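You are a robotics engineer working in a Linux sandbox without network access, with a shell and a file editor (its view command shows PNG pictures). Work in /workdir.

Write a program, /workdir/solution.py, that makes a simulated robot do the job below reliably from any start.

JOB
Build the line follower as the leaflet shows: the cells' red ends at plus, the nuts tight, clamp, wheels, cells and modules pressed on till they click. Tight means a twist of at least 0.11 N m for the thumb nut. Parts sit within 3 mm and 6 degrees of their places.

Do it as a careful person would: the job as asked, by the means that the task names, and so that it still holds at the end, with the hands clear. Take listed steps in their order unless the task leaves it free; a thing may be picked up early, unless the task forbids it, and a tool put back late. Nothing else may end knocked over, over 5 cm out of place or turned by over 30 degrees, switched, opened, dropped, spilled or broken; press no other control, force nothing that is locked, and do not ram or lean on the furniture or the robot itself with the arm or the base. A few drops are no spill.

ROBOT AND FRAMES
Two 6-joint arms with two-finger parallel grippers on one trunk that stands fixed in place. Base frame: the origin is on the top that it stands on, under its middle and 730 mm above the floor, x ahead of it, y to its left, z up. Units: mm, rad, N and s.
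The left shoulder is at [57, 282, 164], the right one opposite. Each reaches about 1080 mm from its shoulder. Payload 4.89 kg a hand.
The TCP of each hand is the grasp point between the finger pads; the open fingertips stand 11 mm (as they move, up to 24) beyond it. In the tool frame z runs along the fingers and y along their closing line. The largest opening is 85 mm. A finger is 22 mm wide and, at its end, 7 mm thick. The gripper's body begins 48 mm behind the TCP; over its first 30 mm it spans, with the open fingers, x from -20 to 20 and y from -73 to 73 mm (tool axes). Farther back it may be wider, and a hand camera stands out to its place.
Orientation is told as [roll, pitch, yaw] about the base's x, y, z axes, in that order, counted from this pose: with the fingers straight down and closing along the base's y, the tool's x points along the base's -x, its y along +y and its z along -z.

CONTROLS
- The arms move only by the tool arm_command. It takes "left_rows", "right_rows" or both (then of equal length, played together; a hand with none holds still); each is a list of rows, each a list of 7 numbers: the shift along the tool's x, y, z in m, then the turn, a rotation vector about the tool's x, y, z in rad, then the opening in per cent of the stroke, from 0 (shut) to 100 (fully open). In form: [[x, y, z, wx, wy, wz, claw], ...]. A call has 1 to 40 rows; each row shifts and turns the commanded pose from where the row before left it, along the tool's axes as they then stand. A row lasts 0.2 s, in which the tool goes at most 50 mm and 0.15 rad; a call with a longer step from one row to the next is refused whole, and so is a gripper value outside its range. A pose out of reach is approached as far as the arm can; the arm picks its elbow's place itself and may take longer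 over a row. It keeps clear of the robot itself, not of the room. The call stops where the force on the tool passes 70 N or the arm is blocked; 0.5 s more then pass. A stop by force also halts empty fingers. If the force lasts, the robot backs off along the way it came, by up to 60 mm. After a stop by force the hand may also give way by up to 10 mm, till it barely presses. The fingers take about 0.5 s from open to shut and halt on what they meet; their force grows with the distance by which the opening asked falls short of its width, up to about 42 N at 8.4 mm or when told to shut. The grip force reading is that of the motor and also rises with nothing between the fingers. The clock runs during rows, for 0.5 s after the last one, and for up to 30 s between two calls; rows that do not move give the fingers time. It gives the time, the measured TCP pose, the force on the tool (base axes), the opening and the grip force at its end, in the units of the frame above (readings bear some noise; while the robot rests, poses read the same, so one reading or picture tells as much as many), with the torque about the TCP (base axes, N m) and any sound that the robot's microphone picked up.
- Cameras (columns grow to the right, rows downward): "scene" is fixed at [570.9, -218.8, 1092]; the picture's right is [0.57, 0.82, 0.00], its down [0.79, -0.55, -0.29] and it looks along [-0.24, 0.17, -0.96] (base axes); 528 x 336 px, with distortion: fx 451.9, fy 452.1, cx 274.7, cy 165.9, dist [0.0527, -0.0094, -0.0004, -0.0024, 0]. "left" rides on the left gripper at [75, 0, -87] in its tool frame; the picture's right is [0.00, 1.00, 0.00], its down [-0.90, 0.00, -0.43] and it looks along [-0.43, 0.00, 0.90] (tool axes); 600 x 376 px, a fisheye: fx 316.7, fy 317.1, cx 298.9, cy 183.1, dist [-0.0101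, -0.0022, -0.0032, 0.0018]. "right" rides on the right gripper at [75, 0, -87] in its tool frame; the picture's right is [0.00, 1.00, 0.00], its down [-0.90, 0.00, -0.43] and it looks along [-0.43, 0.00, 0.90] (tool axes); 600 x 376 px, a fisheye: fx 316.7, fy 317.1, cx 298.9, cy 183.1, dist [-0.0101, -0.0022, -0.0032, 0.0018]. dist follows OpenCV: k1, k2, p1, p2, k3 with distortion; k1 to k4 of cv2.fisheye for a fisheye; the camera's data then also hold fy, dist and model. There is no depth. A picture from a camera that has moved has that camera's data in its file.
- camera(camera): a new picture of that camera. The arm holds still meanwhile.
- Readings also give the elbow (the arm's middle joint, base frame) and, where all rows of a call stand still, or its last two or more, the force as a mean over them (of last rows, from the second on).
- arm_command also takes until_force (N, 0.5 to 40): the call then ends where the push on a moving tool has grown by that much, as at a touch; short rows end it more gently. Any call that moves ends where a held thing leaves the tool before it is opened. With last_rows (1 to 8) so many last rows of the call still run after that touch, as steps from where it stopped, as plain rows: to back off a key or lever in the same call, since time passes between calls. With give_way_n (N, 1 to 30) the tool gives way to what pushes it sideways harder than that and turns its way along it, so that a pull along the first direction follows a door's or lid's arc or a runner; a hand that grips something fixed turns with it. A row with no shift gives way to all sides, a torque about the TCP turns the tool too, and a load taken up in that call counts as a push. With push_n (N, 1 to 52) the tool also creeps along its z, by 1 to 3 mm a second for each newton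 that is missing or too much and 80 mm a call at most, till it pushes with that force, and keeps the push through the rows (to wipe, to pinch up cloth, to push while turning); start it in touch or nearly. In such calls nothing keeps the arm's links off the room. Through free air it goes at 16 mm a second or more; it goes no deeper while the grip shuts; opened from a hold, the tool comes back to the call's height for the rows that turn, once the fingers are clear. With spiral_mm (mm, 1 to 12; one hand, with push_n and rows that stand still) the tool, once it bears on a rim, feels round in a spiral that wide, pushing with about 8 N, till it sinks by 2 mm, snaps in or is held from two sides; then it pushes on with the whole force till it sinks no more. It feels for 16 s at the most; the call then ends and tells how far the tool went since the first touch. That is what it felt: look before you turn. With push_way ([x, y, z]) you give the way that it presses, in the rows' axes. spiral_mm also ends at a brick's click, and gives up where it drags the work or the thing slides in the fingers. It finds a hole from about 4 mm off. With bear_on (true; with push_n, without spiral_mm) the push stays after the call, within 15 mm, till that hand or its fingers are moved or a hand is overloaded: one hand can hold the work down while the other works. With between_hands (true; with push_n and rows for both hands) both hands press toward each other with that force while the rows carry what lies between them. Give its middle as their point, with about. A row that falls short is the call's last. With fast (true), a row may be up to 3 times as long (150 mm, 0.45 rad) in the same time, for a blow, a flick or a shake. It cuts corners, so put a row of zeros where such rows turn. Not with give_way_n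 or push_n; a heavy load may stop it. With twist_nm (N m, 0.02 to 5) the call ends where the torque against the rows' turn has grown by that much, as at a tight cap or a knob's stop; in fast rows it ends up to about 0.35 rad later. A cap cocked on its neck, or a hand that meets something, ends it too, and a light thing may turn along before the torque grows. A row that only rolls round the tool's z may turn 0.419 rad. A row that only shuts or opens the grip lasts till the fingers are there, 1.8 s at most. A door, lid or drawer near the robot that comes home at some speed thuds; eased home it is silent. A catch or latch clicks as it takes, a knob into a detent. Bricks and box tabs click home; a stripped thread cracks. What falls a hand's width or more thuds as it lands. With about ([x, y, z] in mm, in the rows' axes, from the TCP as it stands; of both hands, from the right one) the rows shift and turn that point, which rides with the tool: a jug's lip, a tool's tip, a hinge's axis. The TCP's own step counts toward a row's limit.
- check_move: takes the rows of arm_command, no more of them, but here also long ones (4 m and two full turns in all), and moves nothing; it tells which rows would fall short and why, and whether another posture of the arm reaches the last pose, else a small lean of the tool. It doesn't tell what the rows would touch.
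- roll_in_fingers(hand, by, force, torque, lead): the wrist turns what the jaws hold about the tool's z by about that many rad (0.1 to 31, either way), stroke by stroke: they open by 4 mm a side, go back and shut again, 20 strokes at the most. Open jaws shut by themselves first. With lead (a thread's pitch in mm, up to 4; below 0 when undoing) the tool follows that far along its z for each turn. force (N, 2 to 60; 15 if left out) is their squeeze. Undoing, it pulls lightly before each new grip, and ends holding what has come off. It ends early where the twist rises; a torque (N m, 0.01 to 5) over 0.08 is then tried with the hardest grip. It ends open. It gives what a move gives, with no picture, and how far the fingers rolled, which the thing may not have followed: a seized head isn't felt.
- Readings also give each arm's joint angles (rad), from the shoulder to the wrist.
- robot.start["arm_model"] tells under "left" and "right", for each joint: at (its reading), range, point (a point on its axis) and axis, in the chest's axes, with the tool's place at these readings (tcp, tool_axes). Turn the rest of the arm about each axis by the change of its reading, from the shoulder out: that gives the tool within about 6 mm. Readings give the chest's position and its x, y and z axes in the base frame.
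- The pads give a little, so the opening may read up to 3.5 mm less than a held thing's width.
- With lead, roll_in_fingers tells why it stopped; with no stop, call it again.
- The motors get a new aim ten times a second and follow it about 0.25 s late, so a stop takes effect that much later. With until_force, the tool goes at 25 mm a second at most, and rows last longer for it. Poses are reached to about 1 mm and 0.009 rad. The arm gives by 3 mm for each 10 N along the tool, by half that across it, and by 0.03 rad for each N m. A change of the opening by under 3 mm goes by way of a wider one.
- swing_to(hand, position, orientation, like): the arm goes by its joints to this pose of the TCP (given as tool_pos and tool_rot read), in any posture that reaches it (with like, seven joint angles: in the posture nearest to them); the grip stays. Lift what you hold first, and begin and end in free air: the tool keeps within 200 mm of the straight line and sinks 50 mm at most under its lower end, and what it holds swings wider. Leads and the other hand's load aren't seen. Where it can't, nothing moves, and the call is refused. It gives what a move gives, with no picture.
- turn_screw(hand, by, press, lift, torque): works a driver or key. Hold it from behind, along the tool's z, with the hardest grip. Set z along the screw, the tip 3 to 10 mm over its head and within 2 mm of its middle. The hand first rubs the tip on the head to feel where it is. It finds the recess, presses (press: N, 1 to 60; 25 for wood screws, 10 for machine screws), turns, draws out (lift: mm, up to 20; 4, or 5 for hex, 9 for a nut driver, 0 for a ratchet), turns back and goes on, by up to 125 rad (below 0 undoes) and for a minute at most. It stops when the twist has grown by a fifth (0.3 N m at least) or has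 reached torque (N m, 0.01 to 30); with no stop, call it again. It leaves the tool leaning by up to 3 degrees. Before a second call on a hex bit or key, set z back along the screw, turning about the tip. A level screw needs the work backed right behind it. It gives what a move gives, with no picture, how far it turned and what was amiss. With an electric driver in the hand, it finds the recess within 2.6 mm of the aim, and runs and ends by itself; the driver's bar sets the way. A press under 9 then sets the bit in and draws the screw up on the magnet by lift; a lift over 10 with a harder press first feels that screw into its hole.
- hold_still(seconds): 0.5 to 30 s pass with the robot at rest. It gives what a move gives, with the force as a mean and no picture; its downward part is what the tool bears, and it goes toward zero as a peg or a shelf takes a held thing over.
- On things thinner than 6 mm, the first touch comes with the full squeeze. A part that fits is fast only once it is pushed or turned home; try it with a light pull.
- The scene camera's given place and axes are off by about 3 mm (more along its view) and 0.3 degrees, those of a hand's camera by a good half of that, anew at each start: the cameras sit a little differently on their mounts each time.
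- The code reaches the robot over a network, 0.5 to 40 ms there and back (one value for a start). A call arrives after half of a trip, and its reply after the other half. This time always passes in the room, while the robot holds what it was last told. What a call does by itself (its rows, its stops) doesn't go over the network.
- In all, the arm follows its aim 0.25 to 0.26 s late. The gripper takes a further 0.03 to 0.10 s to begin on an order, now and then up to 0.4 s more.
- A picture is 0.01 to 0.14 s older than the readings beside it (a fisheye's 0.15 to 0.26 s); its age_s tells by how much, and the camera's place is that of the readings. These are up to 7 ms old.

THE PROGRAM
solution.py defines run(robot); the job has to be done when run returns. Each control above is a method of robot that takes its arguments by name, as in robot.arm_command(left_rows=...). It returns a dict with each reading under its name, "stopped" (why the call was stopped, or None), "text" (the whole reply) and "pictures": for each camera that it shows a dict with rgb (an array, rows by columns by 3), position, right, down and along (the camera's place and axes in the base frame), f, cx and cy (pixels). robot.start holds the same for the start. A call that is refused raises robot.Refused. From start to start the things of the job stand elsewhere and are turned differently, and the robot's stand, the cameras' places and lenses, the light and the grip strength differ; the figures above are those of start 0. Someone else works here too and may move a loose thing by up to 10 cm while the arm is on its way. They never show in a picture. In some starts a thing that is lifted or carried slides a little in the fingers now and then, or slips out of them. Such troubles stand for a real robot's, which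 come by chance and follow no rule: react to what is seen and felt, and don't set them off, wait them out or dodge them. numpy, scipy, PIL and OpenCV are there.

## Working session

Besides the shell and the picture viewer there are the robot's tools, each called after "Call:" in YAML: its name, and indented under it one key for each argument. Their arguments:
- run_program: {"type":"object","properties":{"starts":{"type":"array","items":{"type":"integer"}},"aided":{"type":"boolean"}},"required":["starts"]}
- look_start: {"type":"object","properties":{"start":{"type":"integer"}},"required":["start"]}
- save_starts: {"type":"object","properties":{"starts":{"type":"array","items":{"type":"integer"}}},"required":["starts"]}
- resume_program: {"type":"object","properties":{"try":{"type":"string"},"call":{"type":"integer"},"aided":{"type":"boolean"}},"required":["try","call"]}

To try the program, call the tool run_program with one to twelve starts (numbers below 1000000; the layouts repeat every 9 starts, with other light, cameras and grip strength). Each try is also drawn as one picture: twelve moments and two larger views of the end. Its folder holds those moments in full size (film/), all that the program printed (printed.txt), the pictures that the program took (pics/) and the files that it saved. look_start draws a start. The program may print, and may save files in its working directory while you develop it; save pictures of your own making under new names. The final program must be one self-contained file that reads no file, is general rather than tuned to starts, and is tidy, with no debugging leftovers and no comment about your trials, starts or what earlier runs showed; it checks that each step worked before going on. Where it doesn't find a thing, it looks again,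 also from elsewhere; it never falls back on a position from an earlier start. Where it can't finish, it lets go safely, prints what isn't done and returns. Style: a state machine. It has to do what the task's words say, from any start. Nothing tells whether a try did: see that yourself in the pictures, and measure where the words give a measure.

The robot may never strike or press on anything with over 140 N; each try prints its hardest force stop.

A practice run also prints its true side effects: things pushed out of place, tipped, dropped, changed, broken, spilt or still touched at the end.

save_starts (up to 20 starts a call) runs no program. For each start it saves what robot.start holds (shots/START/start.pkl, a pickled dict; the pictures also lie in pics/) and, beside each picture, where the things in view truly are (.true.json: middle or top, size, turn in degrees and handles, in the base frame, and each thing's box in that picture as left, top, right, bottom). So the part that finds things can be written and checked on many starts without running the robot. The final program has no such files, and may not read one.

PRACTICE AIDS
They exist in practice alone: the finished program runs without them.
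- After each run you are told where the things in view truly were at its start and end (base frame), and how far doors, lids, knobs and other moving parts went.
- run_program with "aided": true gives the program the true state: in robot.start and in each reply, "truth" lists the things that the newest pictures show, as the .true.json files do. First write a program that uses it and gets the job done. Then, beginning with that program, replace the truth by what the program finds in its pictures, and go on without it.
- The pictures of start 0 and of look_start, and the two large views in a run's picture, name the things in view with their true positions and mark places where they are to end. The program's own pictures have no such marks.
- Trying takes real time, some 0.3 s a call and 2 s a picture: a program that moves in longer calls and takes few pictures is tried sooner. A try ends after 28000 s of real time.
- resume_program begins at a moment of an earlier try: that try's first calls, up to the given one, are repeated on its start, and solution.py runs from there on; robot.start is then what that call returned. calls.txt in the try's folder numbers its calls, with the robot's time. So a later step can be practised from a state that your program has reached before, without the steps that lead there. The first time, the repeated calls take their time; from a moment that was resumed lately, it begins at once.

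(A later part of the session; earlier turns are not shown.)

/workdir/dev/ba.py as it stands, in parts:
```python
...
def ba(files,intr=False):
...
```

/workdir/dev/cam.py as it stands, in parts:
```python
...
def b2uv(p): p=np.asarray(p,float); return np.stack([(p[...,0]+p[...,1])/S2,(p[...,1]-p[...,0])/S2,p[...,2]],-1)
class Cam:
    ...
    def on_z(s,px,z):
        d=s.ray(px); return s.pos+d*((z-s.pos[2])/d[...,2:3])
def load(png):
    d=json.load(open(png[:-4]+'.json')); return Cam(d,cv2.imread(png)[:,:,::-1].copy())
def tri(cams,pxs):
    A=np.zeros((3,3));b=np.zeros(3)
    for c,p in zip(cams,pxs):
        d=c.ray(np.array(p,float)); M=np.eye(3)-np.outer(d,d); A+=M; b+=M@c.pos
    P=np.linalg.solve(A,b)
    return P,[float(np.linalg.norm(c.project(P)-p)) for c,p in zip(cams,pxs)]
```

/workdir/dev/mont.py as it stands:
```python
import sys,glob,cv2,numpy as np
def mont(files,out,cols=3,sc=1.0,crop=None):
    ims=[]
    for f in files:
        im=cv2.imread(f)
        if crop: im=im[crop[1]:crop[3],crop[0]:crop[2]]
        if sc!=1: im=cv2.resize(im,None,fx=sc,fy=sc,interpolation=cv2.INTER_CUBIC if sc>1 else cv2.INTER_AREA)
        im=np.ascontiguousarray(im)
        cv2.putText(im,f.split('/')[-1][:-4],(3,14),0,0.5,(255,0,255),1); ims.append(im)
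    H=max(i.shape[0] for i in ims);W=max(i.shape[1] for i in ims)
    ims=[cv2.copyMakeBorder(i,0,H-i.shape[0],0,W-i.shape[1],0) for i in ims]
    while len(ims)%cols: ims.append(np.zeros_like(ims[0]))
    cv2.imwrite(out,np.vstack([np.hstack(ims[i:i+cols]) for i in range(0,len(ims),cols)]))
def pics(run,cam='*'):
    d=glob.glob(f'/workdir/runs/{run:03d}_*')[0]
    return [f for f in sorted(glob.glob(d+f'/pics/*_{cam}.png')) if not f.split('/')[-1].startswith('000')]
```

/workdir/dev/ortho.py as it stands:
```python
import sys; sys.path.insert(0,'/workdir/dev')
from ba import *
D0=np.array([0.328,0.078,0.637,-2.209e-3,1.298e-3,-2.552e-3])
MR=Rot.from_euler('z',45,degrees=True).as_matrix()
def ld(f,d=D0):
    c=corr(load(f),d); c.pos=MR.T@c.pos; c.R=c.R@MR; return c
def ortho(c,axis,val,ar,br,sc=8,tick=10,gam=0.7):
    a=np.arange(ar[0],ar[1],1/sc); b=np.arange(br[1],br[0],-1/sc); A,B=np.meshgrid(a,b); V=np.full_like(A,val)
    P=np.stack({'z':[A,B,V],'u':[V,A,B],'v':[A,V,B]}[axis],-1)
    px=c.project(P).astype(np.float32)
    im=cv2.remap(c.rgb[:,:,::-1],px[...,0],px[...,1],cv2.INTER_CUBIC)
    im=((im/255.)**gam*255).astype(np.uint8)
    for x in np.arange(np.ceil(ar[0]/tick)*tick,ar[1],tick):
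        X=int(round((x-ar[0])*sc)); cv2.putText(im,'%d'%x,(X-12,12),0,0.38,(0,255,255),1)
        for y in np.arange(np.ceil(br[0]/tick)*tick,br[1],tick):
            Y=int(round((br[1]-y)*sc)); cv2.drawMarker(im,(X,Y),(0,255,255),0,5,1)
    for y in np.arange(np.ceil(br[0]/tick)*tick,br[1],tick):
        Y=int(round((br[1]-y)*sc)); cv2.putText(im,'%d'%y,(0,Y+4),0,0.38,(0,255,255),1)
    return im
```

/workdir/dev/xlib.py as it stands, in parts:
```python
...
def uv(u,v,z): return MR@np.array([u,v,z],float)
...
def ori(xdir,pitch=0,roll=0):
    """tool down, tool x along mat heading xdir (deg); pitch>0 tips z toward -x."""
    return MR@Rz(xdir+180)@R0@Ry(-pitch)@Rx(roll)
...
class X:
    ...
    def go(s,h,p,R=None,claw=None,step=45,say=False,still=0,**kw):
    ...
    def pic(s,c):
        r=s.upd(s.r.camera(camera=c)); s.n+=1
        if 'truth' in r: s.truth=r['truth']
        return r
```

```bash
cd /workdir; cut -c1-420 runs/008*/log.txt;  python3 -c "
import sys; sys.path.insert(0,'dev')
from mont import *
p=pics(8)
mont(p[:9],'v/a.png',3,1)
import pickle
print(pickle.load(open('shots/2/start.pkl','rb'))['left_joint angles'])
"
```

```text
[0.019, -0.674, 0.0, 2.398, 2.224, 1.58, 0.017]
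right go [ 260. -500.  280.] err [0.99 0.71 0.9 ] 0.0029 F [ 0.71 -0.14  0.1 ] w 85.2 None J [0.232, 0.086, 0.0, 1.651, 1.737, 1.569, -0.553] t 1.8
right go [ 220. -300.  200.] err [-0.66  0.47 -0.4 ] 0.0053 F [-0.07  0.21  0.9 ] w 85.2 None J [0.586, -0.016, 0.0, 1.972, 1.958, 1.576, -0.201] t 3.3
right [  31. -370.   30.] {'stopped': None, 'text': 'every row is in reach', 'every row is in reach': ''}
right [ -21. -370.   30.] {'stopped': None, 'text': "right hand would fall short: row 1 (row 1: the arm would meet the robot's body; short by 11.0 mm and 0.0 rad; no clear posture reaches the last pose from here; it does with the tool turned by [-0.262, 0.0, 0.0] rad about the base axes)", 'right hand would fall short': "row 1 (row 1: the arm would meet the robot's body; short by 11.0 mm and 0.0 rad; no clear posture
right [ -73. -370.   30.] {'stopped': None, 'text': "right hand would fall short: row 1 (row 1: the arm would meet the robot's body; short by 50.0 mm and 0.0 rad; no clear posture reaches the last pose from here; it does with the tool turned by [-0.192, -0.192, 0.0] rad about the base axes)", 'right hand would fall short': "row 1 (row 1: the arm would meet the robot's body; short by 50.0 mm and 0.0 rad; no clear post
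right [-125. -370.   30.] {'stopped': None, 'text': "right hand would fall short: row 1 (row 1: the arm would meet the robot's body; short by 87.0 mm and 0.0 rad; no clear posture reaches the last pose from here; it does with the tool turned by [-0.367, 0.367, 0.0] rad about the base axes)", 'right hand would fall short': "row 1 (row 1: the arm would meet the robot's body; short by 87.0 mm and 0.0 rad; no clear postu
right [ -91. -205.   15.] {'stopped': None, 'text': "right hand would fall short: row 1 (row 1: the arm would meet the robot's body; short by 51.0 mm and 0.0 rad; no clear posture reaches the last pose from here; it does with the tool turned by [-0.262, 0.0, 0.0] rad about the base axes)", 'right hand would fall short': "row 1 (row 1: the arm would meet the robot's body; short by 51.0 mm and 0.0 rad; no clear posture
right [ 630. -132.   14.] {'stopped': None, 'text': 'every row is in reach', 'every row is in reach': ''}
right [ 666. -385.   14.] {'stopped': None, 'text': 'every row is in reach', 'every row is in reach': ''}
left [  31. -370.   30.] {'stopped': None, 'text': 'left hand would fall short: row 1 (row 1: the arm would meet the other arm; short by 184.0 mm and 0.279 rad; no clear posture reaches the last pose from here; it does with the tool turned by [0.0, -0.524, 0.0] rad about the base axes)', 'left hand would fall short': 'row 1 (row 1: the arm would meet the other arm; short by 184.0 mm and 0.279 rad; no clear posture re
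left [-125. -370.   30.] {'stopped': None, 'text': 'left hand would fall short: row 1 (row 1: the arm would meet the other arm; short by 235.0 mm and 0.297 rad; no clear posture reaches the last pose from here)', 'left hand would fall short': 'row 1 (row 1: the arm would meet the other arm; short by 235.0 mm and 0.297 rad; no clear posture reaches the last pose from here)'}
left [ -91. -205.   15.] {'stopped': None, 'text': 'every row is in reach', 'every row is in reach': ''}
left [ 630. -132.   14.] {'stopped': None, 'text': 'every row is in reach', 'every row is in reach': ''}
left [ 666. -385.   14.] {'stopped': None, 'text': 'every row is in reach', 'every row is in reach': ''}
   TEXT ['the left forearm leant on something, up to 132 N', 'hardest press of base, trunk or arm so far: 82 N', 'stops so far: 1', 'stopped in row 4 (left hand): the arm was blocked (forearm on something outside); the commanded pose is now the measured one']
left go [430. -50. 470.] err [  19.08  -11.73 -121.6 ] 0.2600 F [0. 0. 0.] w 85.4 stopped in row 4 (left hand): the arm was blocked (forearm on something outside); the commanded pose is now the measured one J [0.051, -0.6, 0.0, 2.065, 1.724, 1.587, 0.049] t 5.6
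   TEXT ['hardest press of base, trunk or arm so far: 82 N', 'stops so far: 1']
right go [ 100. -200.  300.] err [-0.44 -0.11  0.3 ] 0.0046 F [ 0.14 -0.   -0.4 ] w 85.2 None J [0.307, -0.363, 0.0, 2.058, 1.262, 0.887, -2.206] t 9.3
   TEXT ['hardest press of base, trunk or arm so far: 82 N', 'stops so far: 1']
right go [  50. -100.  380.] err [-1.   -0.76 -0.6 ] 0.0042 F [-0.07  0.35  0.3 ] w 85.2 None J [0.574, -0.754, 0.0, 2.204, 1.749, 0.833, -1.145] t 11.3
   TEXT ['hardest press of base, trunk or arm so far: 82 N', 'stops so far: 1']
right go [ 250. -150.  420.] err [-0.74 -1.11 -0.4 ] 0.0030 F [ 0.78 -0.21 -0.3 ] w 85.2 None J [0.614, -0.003, 0.0, 1.471, 1.351, 0.967, -1.778] t 13.5
   TEXT ['hardest press of base, trunk or arm so far: 82 N', 'stops so far: 1']
right go [  90. -100.  300.] err [-1.05 -0.55 -0.6 ] 0.0050 F [-0.42 -0.28  0.3 ] w 85.2 None J [0.712, -0.635, 0.0, 2.44, 2.388, 1.007, -0.682] t 15.8
   TEXT ['hardest press of base, trunk or arm so far: 82 N', 'stops so far: 1']
right go [ 300. -400.  400.] err [-0.96 -0.15 -0.8 ] 0.0034 F [ 0.49  0.07 -0.1 ] w 85.2 None J [0.431, 0.124, 0.0, 1.304, 1.428, 1.567, -0.354] t 18.8
   TEXT ['the left forearm leant on something, up to 74 N', 'hardest press of base, trunk or arm so far: 82 N', 'stops so far: 2', 'stopped in row 2 (left hand): the arm was blocked; the commanded pose is now the measured one']
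left go [ 500. -200.  470.] err [ -48.02  124.2  -123.8 ] 0.7431 F [ 0.14 -0.   -0.2 ] w 85.4 stopped in row 2 (left hand): the arm was blocked; the commanded pose is now the measured one J [0.072, -0.546, 0.0, 2.037, 1.726, 1.581, -0.009] t 20.5
   TEXT ['the left forearm leant on something, up to 31 N', 'hardest press of base, trunk or arm so far: 82 N', 'stops so far: 3', 'stopped in row 3 (left hand): the arm was blocked (forearm on something outside); the commanded pose is now the measured one']
left go [ 480. -130.  470.] err [ -25.54   49.74 -113.6 ] 2.0724 F [0.57 0.14 0.7 ] w 85.4 stopped in row 3 (left hand): the arm was blocked (forearm on something outside); the commanded pose is now the measured one J [0.056, -0.527, 0.0, 1.998, 1.689, 1.555, -0.234] t 21.6
   TEXT ['the left forearm leant on something, up to 51 N', 'hardest press of base, trunk or arm so far: 82 N', 'stops so far: 4', 'stopped in row 2 (left hand): the arm was blocked (forearm on something outside); the commanded pose is now the measured one']
left go [ 480. -130.  470.] err [ -26.32   49.25 -114.8 ] 2.8014 F [ 0.28  0.42 -0.8 ] w 85.4 stopped in row 2 (left hand): the arm was blocked (forearm on something outside); the commanded pose is now the measured one J [0.047, -0.527, 0.0, 1.997, 1.682, 1.541, -0.293] t 22.5
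   TEXT ['the left forearm leant on something, up to 52 N', 'hardest press of base, trunk or arm so far: 82 N', 'stops so far: 5', 'stopped in row 2 (left hand): the arm was blocked (forearm on something outside); the commanded pose is now the measured one']
left go [430. -50. 470.] err [  22.48  -29.69 -115.8 ] 0.3962 F [-0.28  0.71 -0.2 ] w 85.4 stopped in row 2 (left hand): the arm was blocked (forearm on something outside); the commanded pose is now the measured one J [0.049, -0.527, 0.0, 1.997, 1.676, 1.543, -0.288] t 23.4
   TEXT ['the left forearm leant on something, up to 10 N', 'hardest press of base, trunk or arm so far: 82 N', 'stops so far: 5']
right go [ 100. -600.  400.] err [-1.5  0.3 -1.9] 0.0053 F [-0.64 -0.64  0.3 ] w 85.2 None J [0.045, -0.312, 0.0, 1.874, 1.934, 1.944, 0.757] t 26.9
   TEXT ['the left forearm leant on something, up to 8 N', 'hardest press of base, trunk or arm so far: 82 N', 'stops so far: 5']
right go [-150. -700.  400.] err [-0.76 -0.46 -2.1 ] 0.0090 F [-0.28 -0.42  0.6 ] w 85.2 None J [-0.593, -0.433, 0.0, 1.934, 1.806, 2.0, 0.904] t 29.2
[0.25, -0.567, 0.0, 2.36, 2.292, 1.571, 0.25]
```

View /workdir/v/a.png

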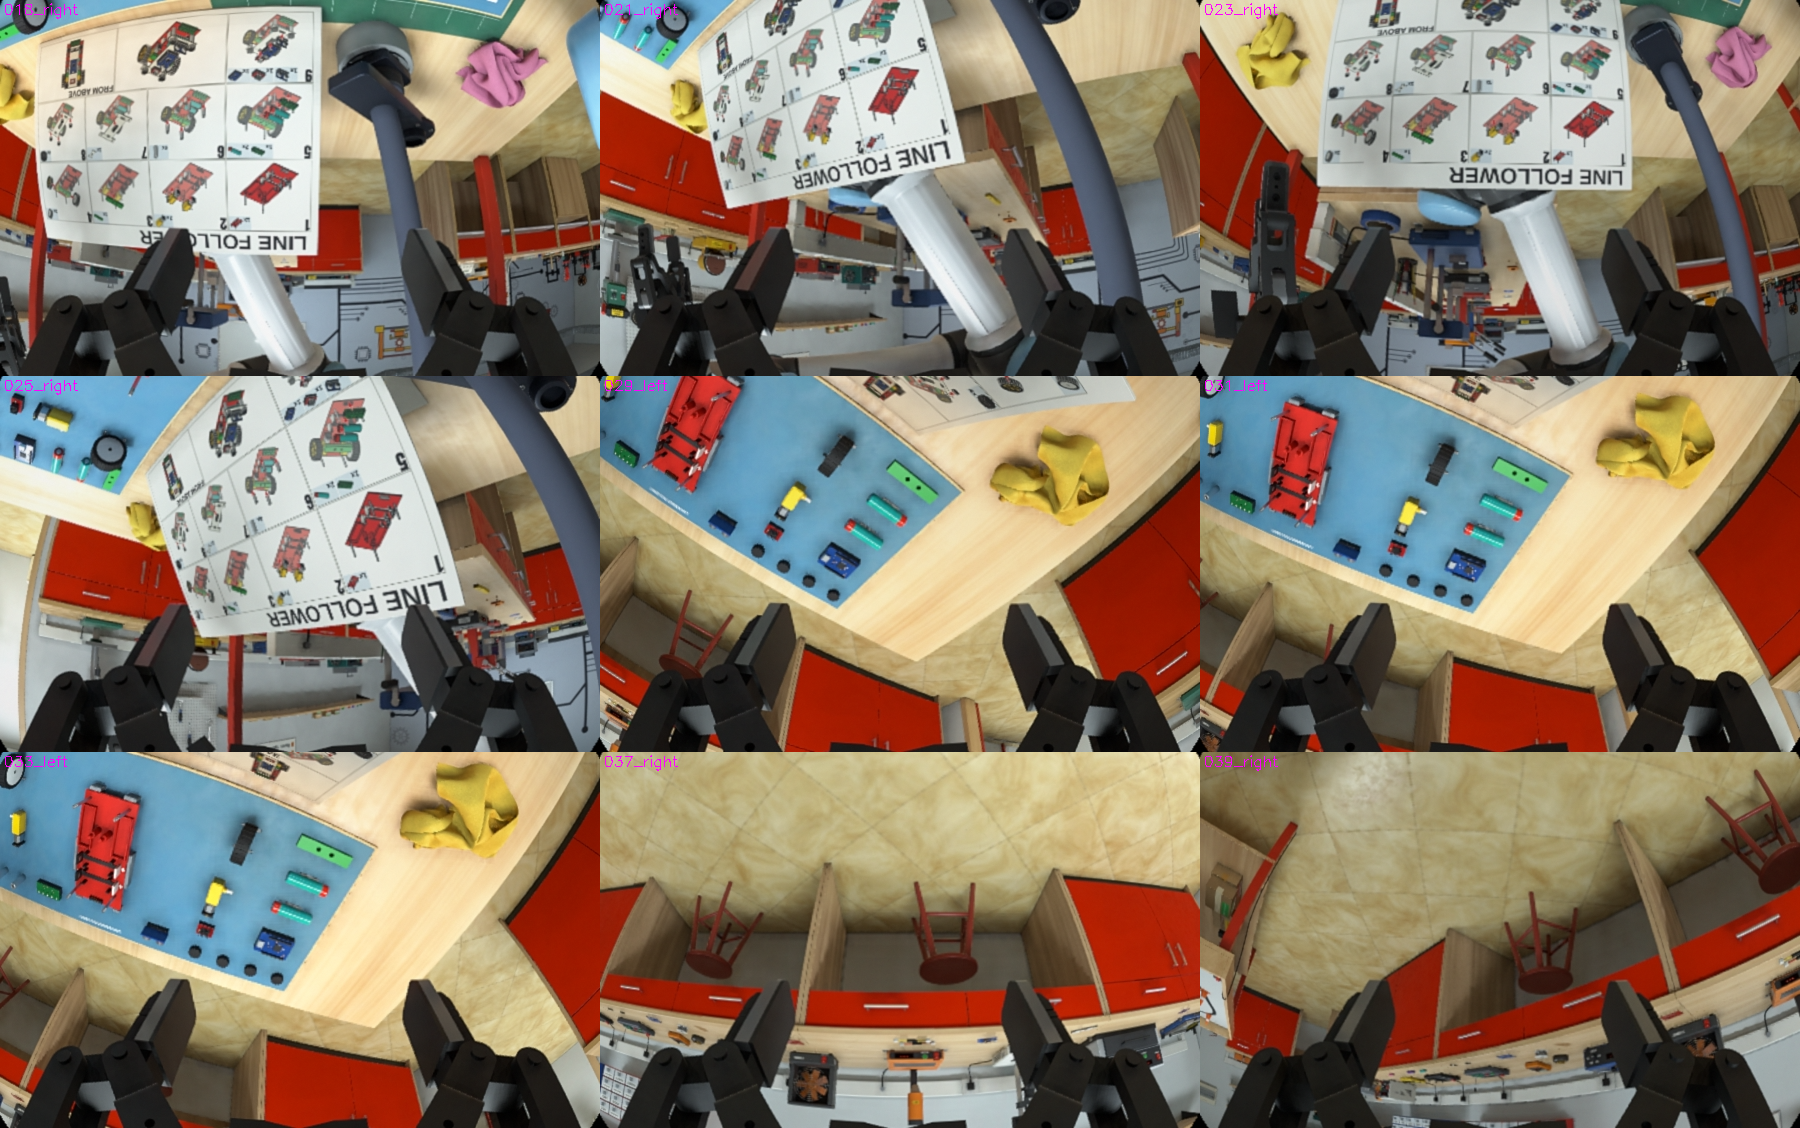

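```bash
cd /workdir; cat > solution.py <<'EOF'
import sys; sys.path.insert(0,'/workdir/dev')
from xlib import *
def run(robot):
    x=X(robot)
    h='right'
    x.go(h,uv(260,-500,280),ori(180,0))
    x.go(h,uv(260,-400,400),ori(-90,0))
    x.go(h,uv(260,-300,550),ori(-90,65),still=3); x.pic(h)
    x.go(h,uv(260,-300,600),ori(-90,90),still=3); x.pic(h)
    x.go(h,uv(450,-400,500),ori(-70,80),still=3); x.pic(h)
    x.go(h,uv(50,-300,600),ori(-110,80),still=3); x.pic(h)
    x.go(h,uv(100,-200,700),ori(-110,50),still=3); x.pic(h)
    x.go(h,uv(-100,-100,600),ori(-140,70),still=3); x.pic(h)
EOF
```

```text
(no output)
```

Call:
run_program:
  starts: [0]
  aided: true

```text
start 0: the program ran to its end; ended at 17 s after 14 calls; force stops 0; side effects: none; picture: runs/009_start0/film.png
truly, at the start (base frame, mm): drive motor middle [203.0, -171.0, 20.0], turned 135.0 degrees; drive motor middle [482.0, 108.0, 20.0], turned 135.0 degrees; top deck middle [81.0, -209.0, 17.0], turned 45.0 degrees; deck pillar middle [173.0, -350.0, 27.0], turned 45.0 degrees; deck pillar middle [210.0, -313.0, 27.0], turned 45.0 degrees; deck pillar middle [247.0, -276.0, 27.0], turned 45.0 degrees; deck pillar middle [284.0, -240.0, 27.0], turned 45.0 degrees; motor clamp middle [468.0, 281.0, 14.0], turned 45.0 degrees; drive wheel middle [125.0, -100.0, 37.0], turned 135.0 degrees; drive wheel middle [411.0, 186.0, 37.0], turned 135.0 degrees; robot cell middle [508.0, 242.0, 18.0], turned 45.0 degrees; robot cell middle [547.0, 203.0, 18.0], turned -135.0 degrees; line sensor middle [336.0, -187.0, 15.0], turned 45.0 degrees; thumb nut middle [562.0, 18.0, 16.0], turned 45.0 degrees; thumb nut middle [599.0, 54.0, 16.0], turned 45.0 degrees; thumb nut middle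 [636.0, 91.0, 16.0], turned 45.0 degrees
truly, at the end (base frame, mm): drive motor middle [203.0, -171.0, 20.0], turned 135.0 degrees; drive motor middle [482.0, 108.0, 20.0], turned 135.0 degrees; top deck middle [81.0, -209.0, 17.0], turned 45.0 degrees; deck pillar middle [173.0, -350.0, 27.0], turned 45.0 degrees; deck pillar middle [210.0, -313.0, 27.0], turned 45.0 degrees; deck pillar middle [247.0, -276.0, 27.0], turned 45.0 degrees; deck pillar middle [284.0, -240.0, 27.0], turned 45.0 degrees; motor clamp middle [468.0, 281.0, 14.0], turned 45.0 degrees; drive wheel middle [125.0, -100.0, 37.0], turned 135.0 degrees; drive wheel middle [411.0, 186.0, 37.0], turned 135.0 degrees; robot cell middle [508.0, 242.0, 18.0], turned 45.0 degrees; robot cell middle [547.0, 203.0, 18.0], turned -135.0 degrees; line sensor middle [336.0, -187.0, 15.0], turned 45.0 degrees; thumb nut middle [562.0, 18.0, 16.0], turned 45.0 degrees; thumb nut middle [599.0, 54.0, 16.0], turned 45.0 degrees; thumb nut middle [636.0, 91.0, 16.0], turned 45.0 degrees
```

```bash
cd /workdir; cut -c1-220 runs/009*/log.txt;  python3 -c "
import sys; sys.path.insert(0,'dev')
from mont import *
p=pics(9)
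ims=[cv2.resize(cv2.imread(f)[::-1,::-1],None,fx=1.4,fy=1.4,interpolation=cv2.INTER_CUBIC) for f in p]
cv2.imwrite('v/a.png',np.vstack([np.hstack(ims[i:i+2]) for i in (0,2,4)]))
"
```

```text
right go [ 260. -500.  280.] err [0.99 0.71 0.9 ] 0.0029 F [ 0.71 -0.14  0.1 ] w 85.2 None J [0.232, 0.086, 0.0, 1.651, 1.737, 1.569, -0.553] t 1.8
right go [ 260. -400.  400.] err [-0.85 -0.15  0.7 ] 0.0036 F [-0.21 -0.21  0.9 ] w 85.2 None J [0.405, 0.028, 0.0, 1.405, 1.431, 1.571, -1.95] t 4.8
   TEXT []
right go [ 260. -300.  550.] err [0.57 0.26 0.7 ] 0.0057 F [-0.35 -0.78  0.1 ] w 85.2 None J [0.202, 0.243, 0.0, 0.925, 0.309, 0.714, -2.566] t 7.8
right go [ 260. -300.  600.] err [ 0.85 -0.03 -5.4 ] 0.0568 F [ 0.07  0.07 -0.4 ] w 85.2 None J [0.168, 0.403, 0.0, 0.768, -0.304, 0.621, -3.056] t 9.1
right go [ 450. -400.  500.] err [-118.72   62.36   58.9 ] 0.2318 F [-0.21 -0.78 -0.2 ] w 85.2 None J [0.215, 0.874, 0.0, 0.019, -0.52, 0.707, -3.025] t 10.4
   TEXT []
right go [  50. -300.  600.] err [-0.15 -0.31 -0.2 ] 0.0025 F [-0.71  0.    0.1 ] w 85.2 None J [-0.387, -0.288, 0.0, 1.417, -0.206, 0.838, -2.979] t 13.2
   TEXT []
right go [ 100. -200.  700.] err [-0.37  0.1  -1.6 ] 0.0034 F [ 0.35  0.35 -0.3 ] w 85.2 None J [0.19, -0.204, 0.0, 0.897, 0.408, 0.731, -1.948] t 15.2
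right go [-100. -100.  600.] err [101.06 -49.84  49.6 ] 0.3140 F [-0.57 -0.42 -0.1 ] w 85.2 None J [-0.534, -0.63, 0.0, 1.164, -0.311, 0.846, -2.63] t 16.9
```

View /workdir/v/a.png

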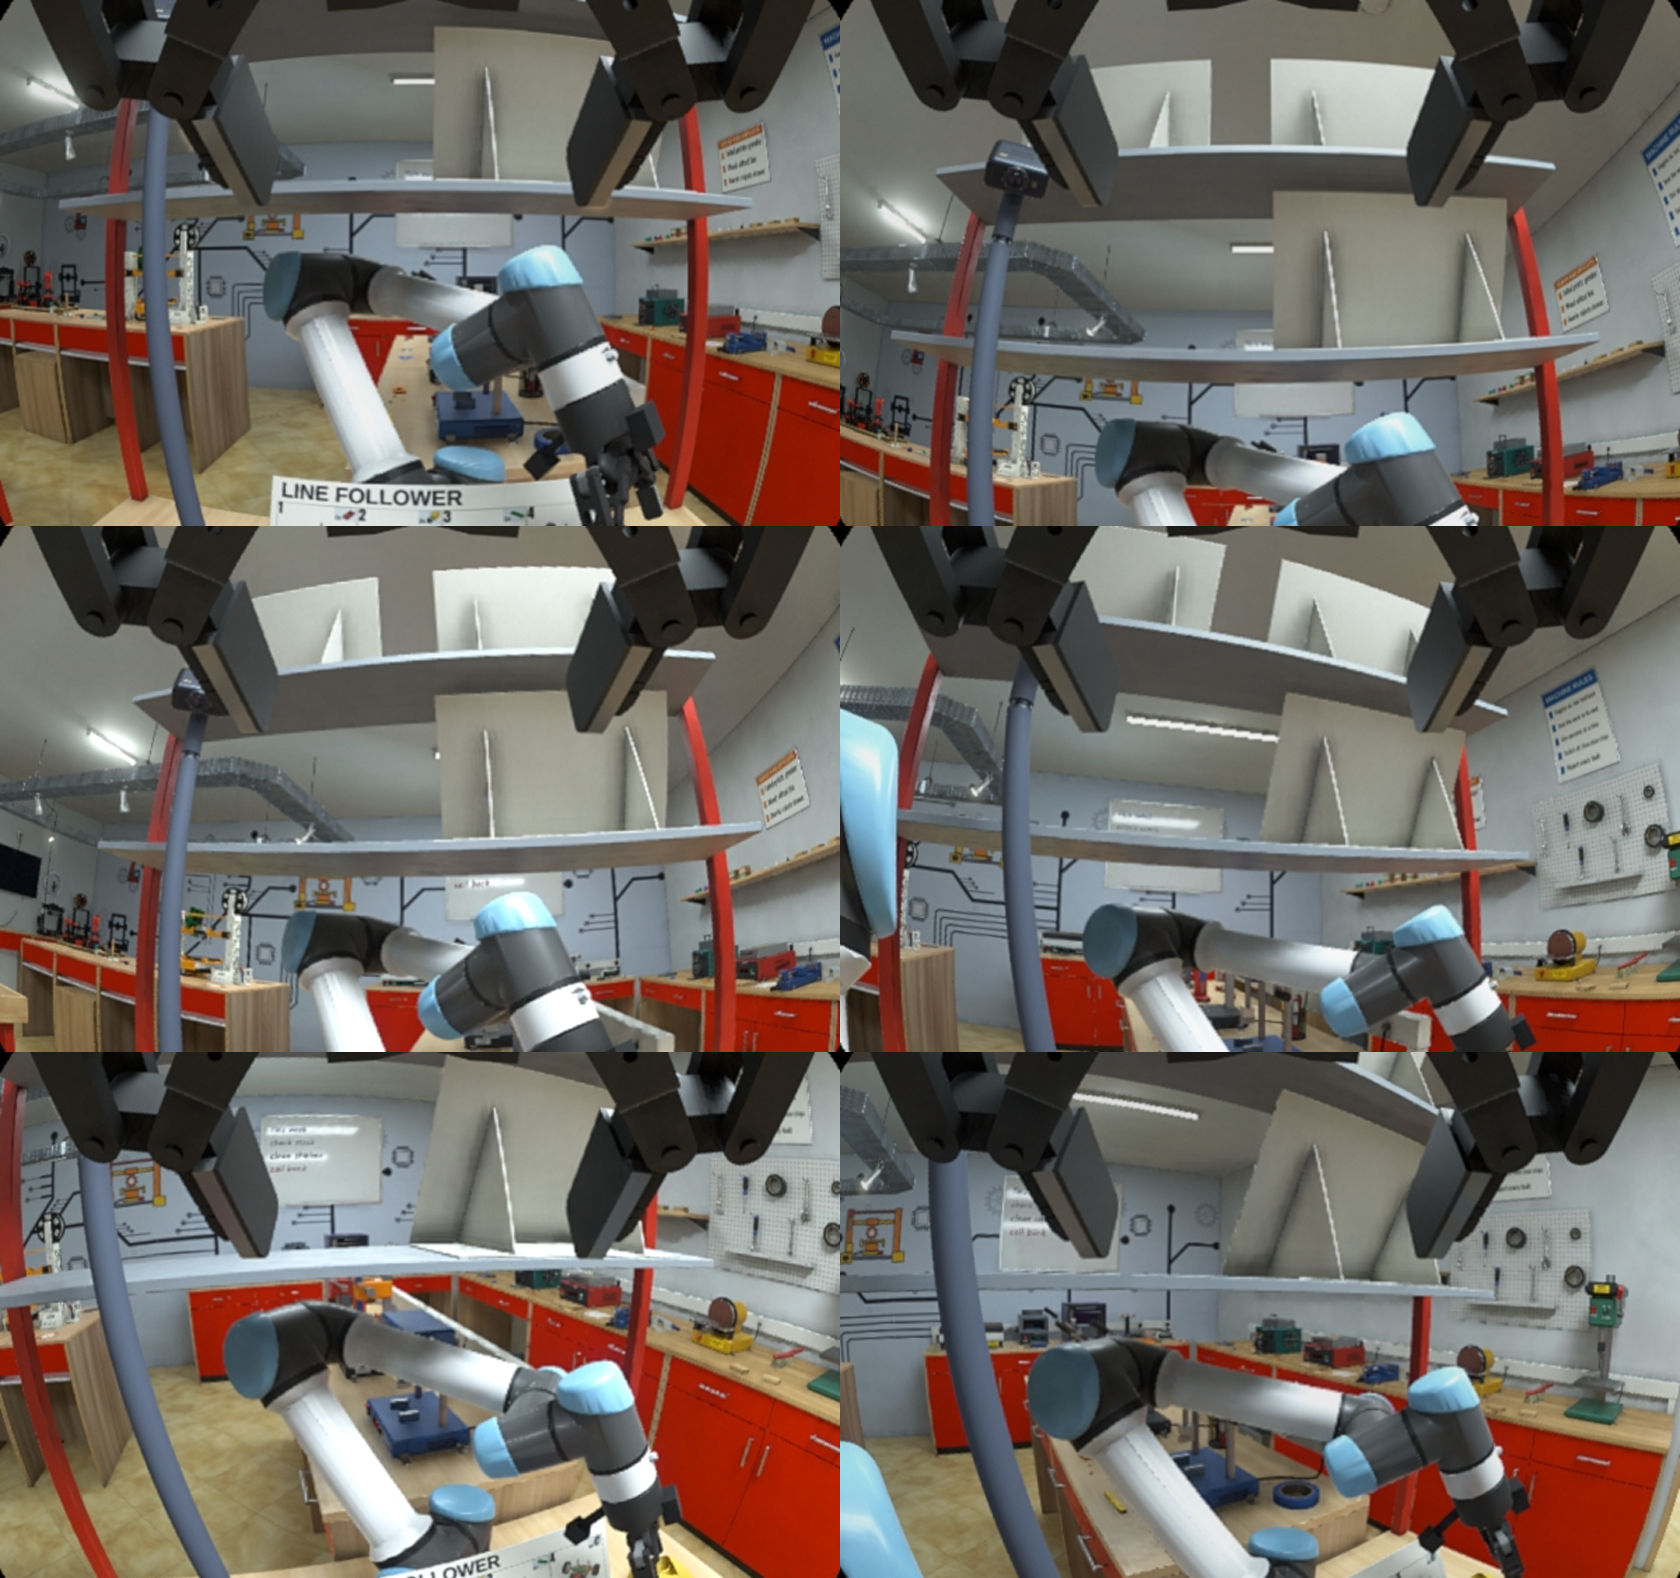

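```bash
cd /workdir; python3 -c "
import sys; sys.path.insert(0,'dev')
from ortho import *
p=pics(9); C=[ld(f) for f in p]
def T(name,*a):
    P,e=tri([C[i] for i,_,_ in a],[np.array([599-((x%840)+.5)/1.4+.5,375-((y%526)+.5)/1.4+.5]) for _,x,y in a]); print(name,P.round(0),np.round(e,1))
T('shelf front right top',(0,751,197),(1,1599,336),(2,760,823),(3,1535,853),(4,712,1260))
T('shelf front left top',(0,60,201),(1,892,333),(2,98,843))
T('post right top',(0,697,217),(1,1547,363),(2,717,853),(3,1468,870))
T('post left top',(0,120,220),(1,952,363),(2,150,872))
T('pole cam',(1,1015,180),(2,190,697))
p=pics(8); C=[ld(f) for f in p]
def T(name,*a):
    P,e=tri([C[i] for i,_,_ in a],[np.array([x%600,y%376]) for _,x,y in a]); print(name,P.round(0),np.round(e,1))
T('leaflet TL',(0,317,254),(1,964,161),(2,1631,189),(3,464,604))
T('leaflet TR',(1,727,206),(2,1318,186))
T('leaflet BL',(0,320,7),(0,320,7)) if 0 else 0
print(C[0].on_z(np.array([320,7.]),3),C[0].on_z(np.array([38,35.]),3))
"
python3 -c "
import sys; sys.path.insert(0,'dev')
from cam import *
np.set_printoptions(precision=0,suppress=True)
C={i:load(f'shots/{i}/pics/000_scene.png') for i in range(18)}
print('B TL',b2uv(tri([C[14],C[5]],[(1426-1056,343-336),(1409-1056,357-336)])[0]))
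for i,px in [(14,(1375-1056,452-336)),(14,(1478-1056,520-336)),(2,(1246-1056,133)),(2,(1392-1056,85))]: print('B bottom',b2uv(C[i].on_z(np.array(px,float),3)))
for i,px in [(14,(1426-1056,343-336)),(14,(1561-1056,447-336))]: print('B top',b2uv(C[i].on_z(np.array(px,float),290)))
"
```

```text
shelf front right top [791. 148. 635.] [1.7 2.3 0.1 3.4 2.8]
shelf front left top [-353.  156.  638.] [0.5 0.6 0.4]
post right top [834. 373. 632.] [0.6 1.  1.5 1. ]
post left top [-253.  220.  606.] [0.8 2.3 2.7]
pole cam [  5. -52. 769.] [2.  1.7]
leaflet TL [ 76.  80. 265.] [0.2 0.6 0.3 0.2]
leaflet TR [494.  71. 264.] [1.5 2. ]
[ 73.642 -66.651   3.   ] [480.471 -93.017   3.   ]
B TL [150.  66. 277.]
B bottom [ 214. -123.    3.]
B bottom [569. -41.   3.]
B bottom [162. -59.   3.]
B bottom [577. -63.   3.]
B top [159.  56. 290.]
B top [564.  83. 290.]
```

```bash
cd /workdir; export OMP_NUM_THREADS=1; python3 -c "
import sys; sys.path.insert(0,'dev')
from ortho import *
p=pics(7)
d=ba(p[:36]); np.save('dev/d2.npy',d)
from mont import mont
mont(p[36:44],'v/b.png',4,0.9,(80,180,520,376))
C=[ld(f,d) for f in p]
cv2.imwrite('v/a.png',np.hstack([ortho(C[i],'z',12,(-42,62),(-295,-115),5) for i in (0,13,26)]))
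print([c.pos.round(0) for c in (C[0],C[13],C[26])])
"
```

```text
2362 med before 0.5324607210334841 after 0.3331907086549988 [-0.93   1.473 -2.625] [-0.88  -1.25   0.964] []
sd [0.043 0.433 0.547 0.309 0.19  0.12 ]
[array([ -86., -207.,  133.]), array([  11., -301.,  160.]), array([   9., -122.,  166.])]
```

View /workdir/v/a.png

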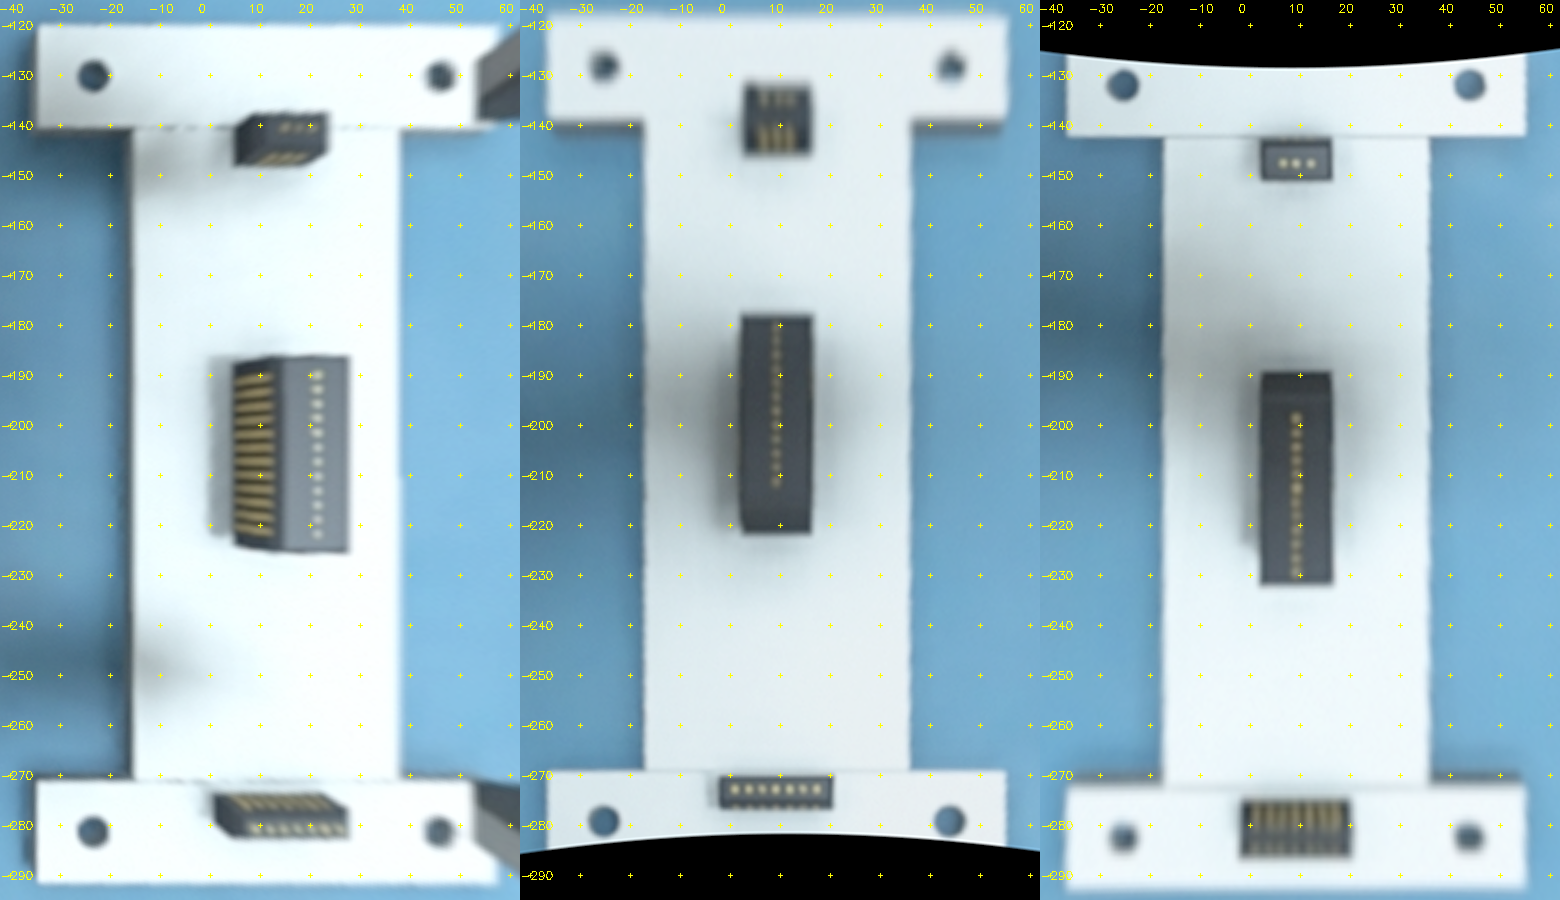

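View /workdir/v/b.png

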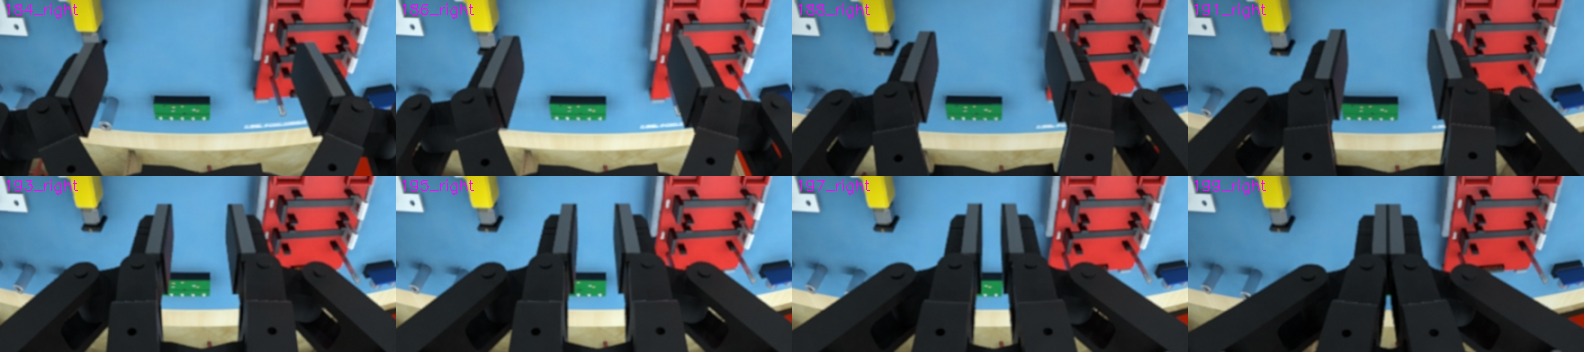

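```bash
cd /workdir; export OMP_NUM_THREADS=1; python3 -c "
import sys; sys.path.insert(0,'dev')
from ortho import *
p=pics(7); d=np.load('dev/d2.npy')
C=[ld(f,d) for f in p]
# side elevations (plane through the near face) and plans
def W(u,v,a=32): return (u-a,u+a),(v-a,v+a)
rows=[]
rows.append([ortho(C[5],'u',114,(-300,-230),(0,60),7),ortho(C[18],'z',31,(90,150),(-295,-235),7),ortho(C[30],'z',31,(95,150),(-295,-235),7),ortho(C[4],'u',177,(-390,-350),(0,60),7)])
rows.append([ortho(C[7],'u',412,(-390,-350),(0,60),7),ortho(C[20],'v',-378,(405,465),(0,60),7),ortho(C[31],'v',-367,(405,465),(0,60),7),ortho(C[21],'v',-342,(488,528),(0,60),7),ortho(C[8],'u',496,(-345,-320),(0,60),7)])
rows.append([ortho(C[23],'z',21,(595,665),(-340,-280),7),ortho(C[10],'z',21,(595,665),(-340,-280),7),ortho(C[29],'z',21,(172,238),(-400,-340),7)])
R=[np.hstack(r) for r in rows]; w=max(r.shape[1] for r in R)
cv2.imwrite('v/a.png',np.vstack([cv2.copyMakeBorder(r,0,0,0,w-r.shape[1],0) for r in R]))
for i in (5,18,30,4,7,20,31,21,8,23,10,29): print(i,C[i].pos.round(0))
"
```

```text
5 [  28. -265.  162.]
18 [ 123. -360.  162.]
30 [ 122. -181.  169.]
4 [ 109. -371.  157.]
7 [ 338. -373.  167.]
20 [ 434. -469.  168.]
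31 [ 433. -290.  176.]
21 [ 509. -427.  160.]
8 [ 414. -333.  160.]
23 [ 630. -411.  157.]
10 [ 534. -318.  157.]
29 [ 205. -288.  165.]
```

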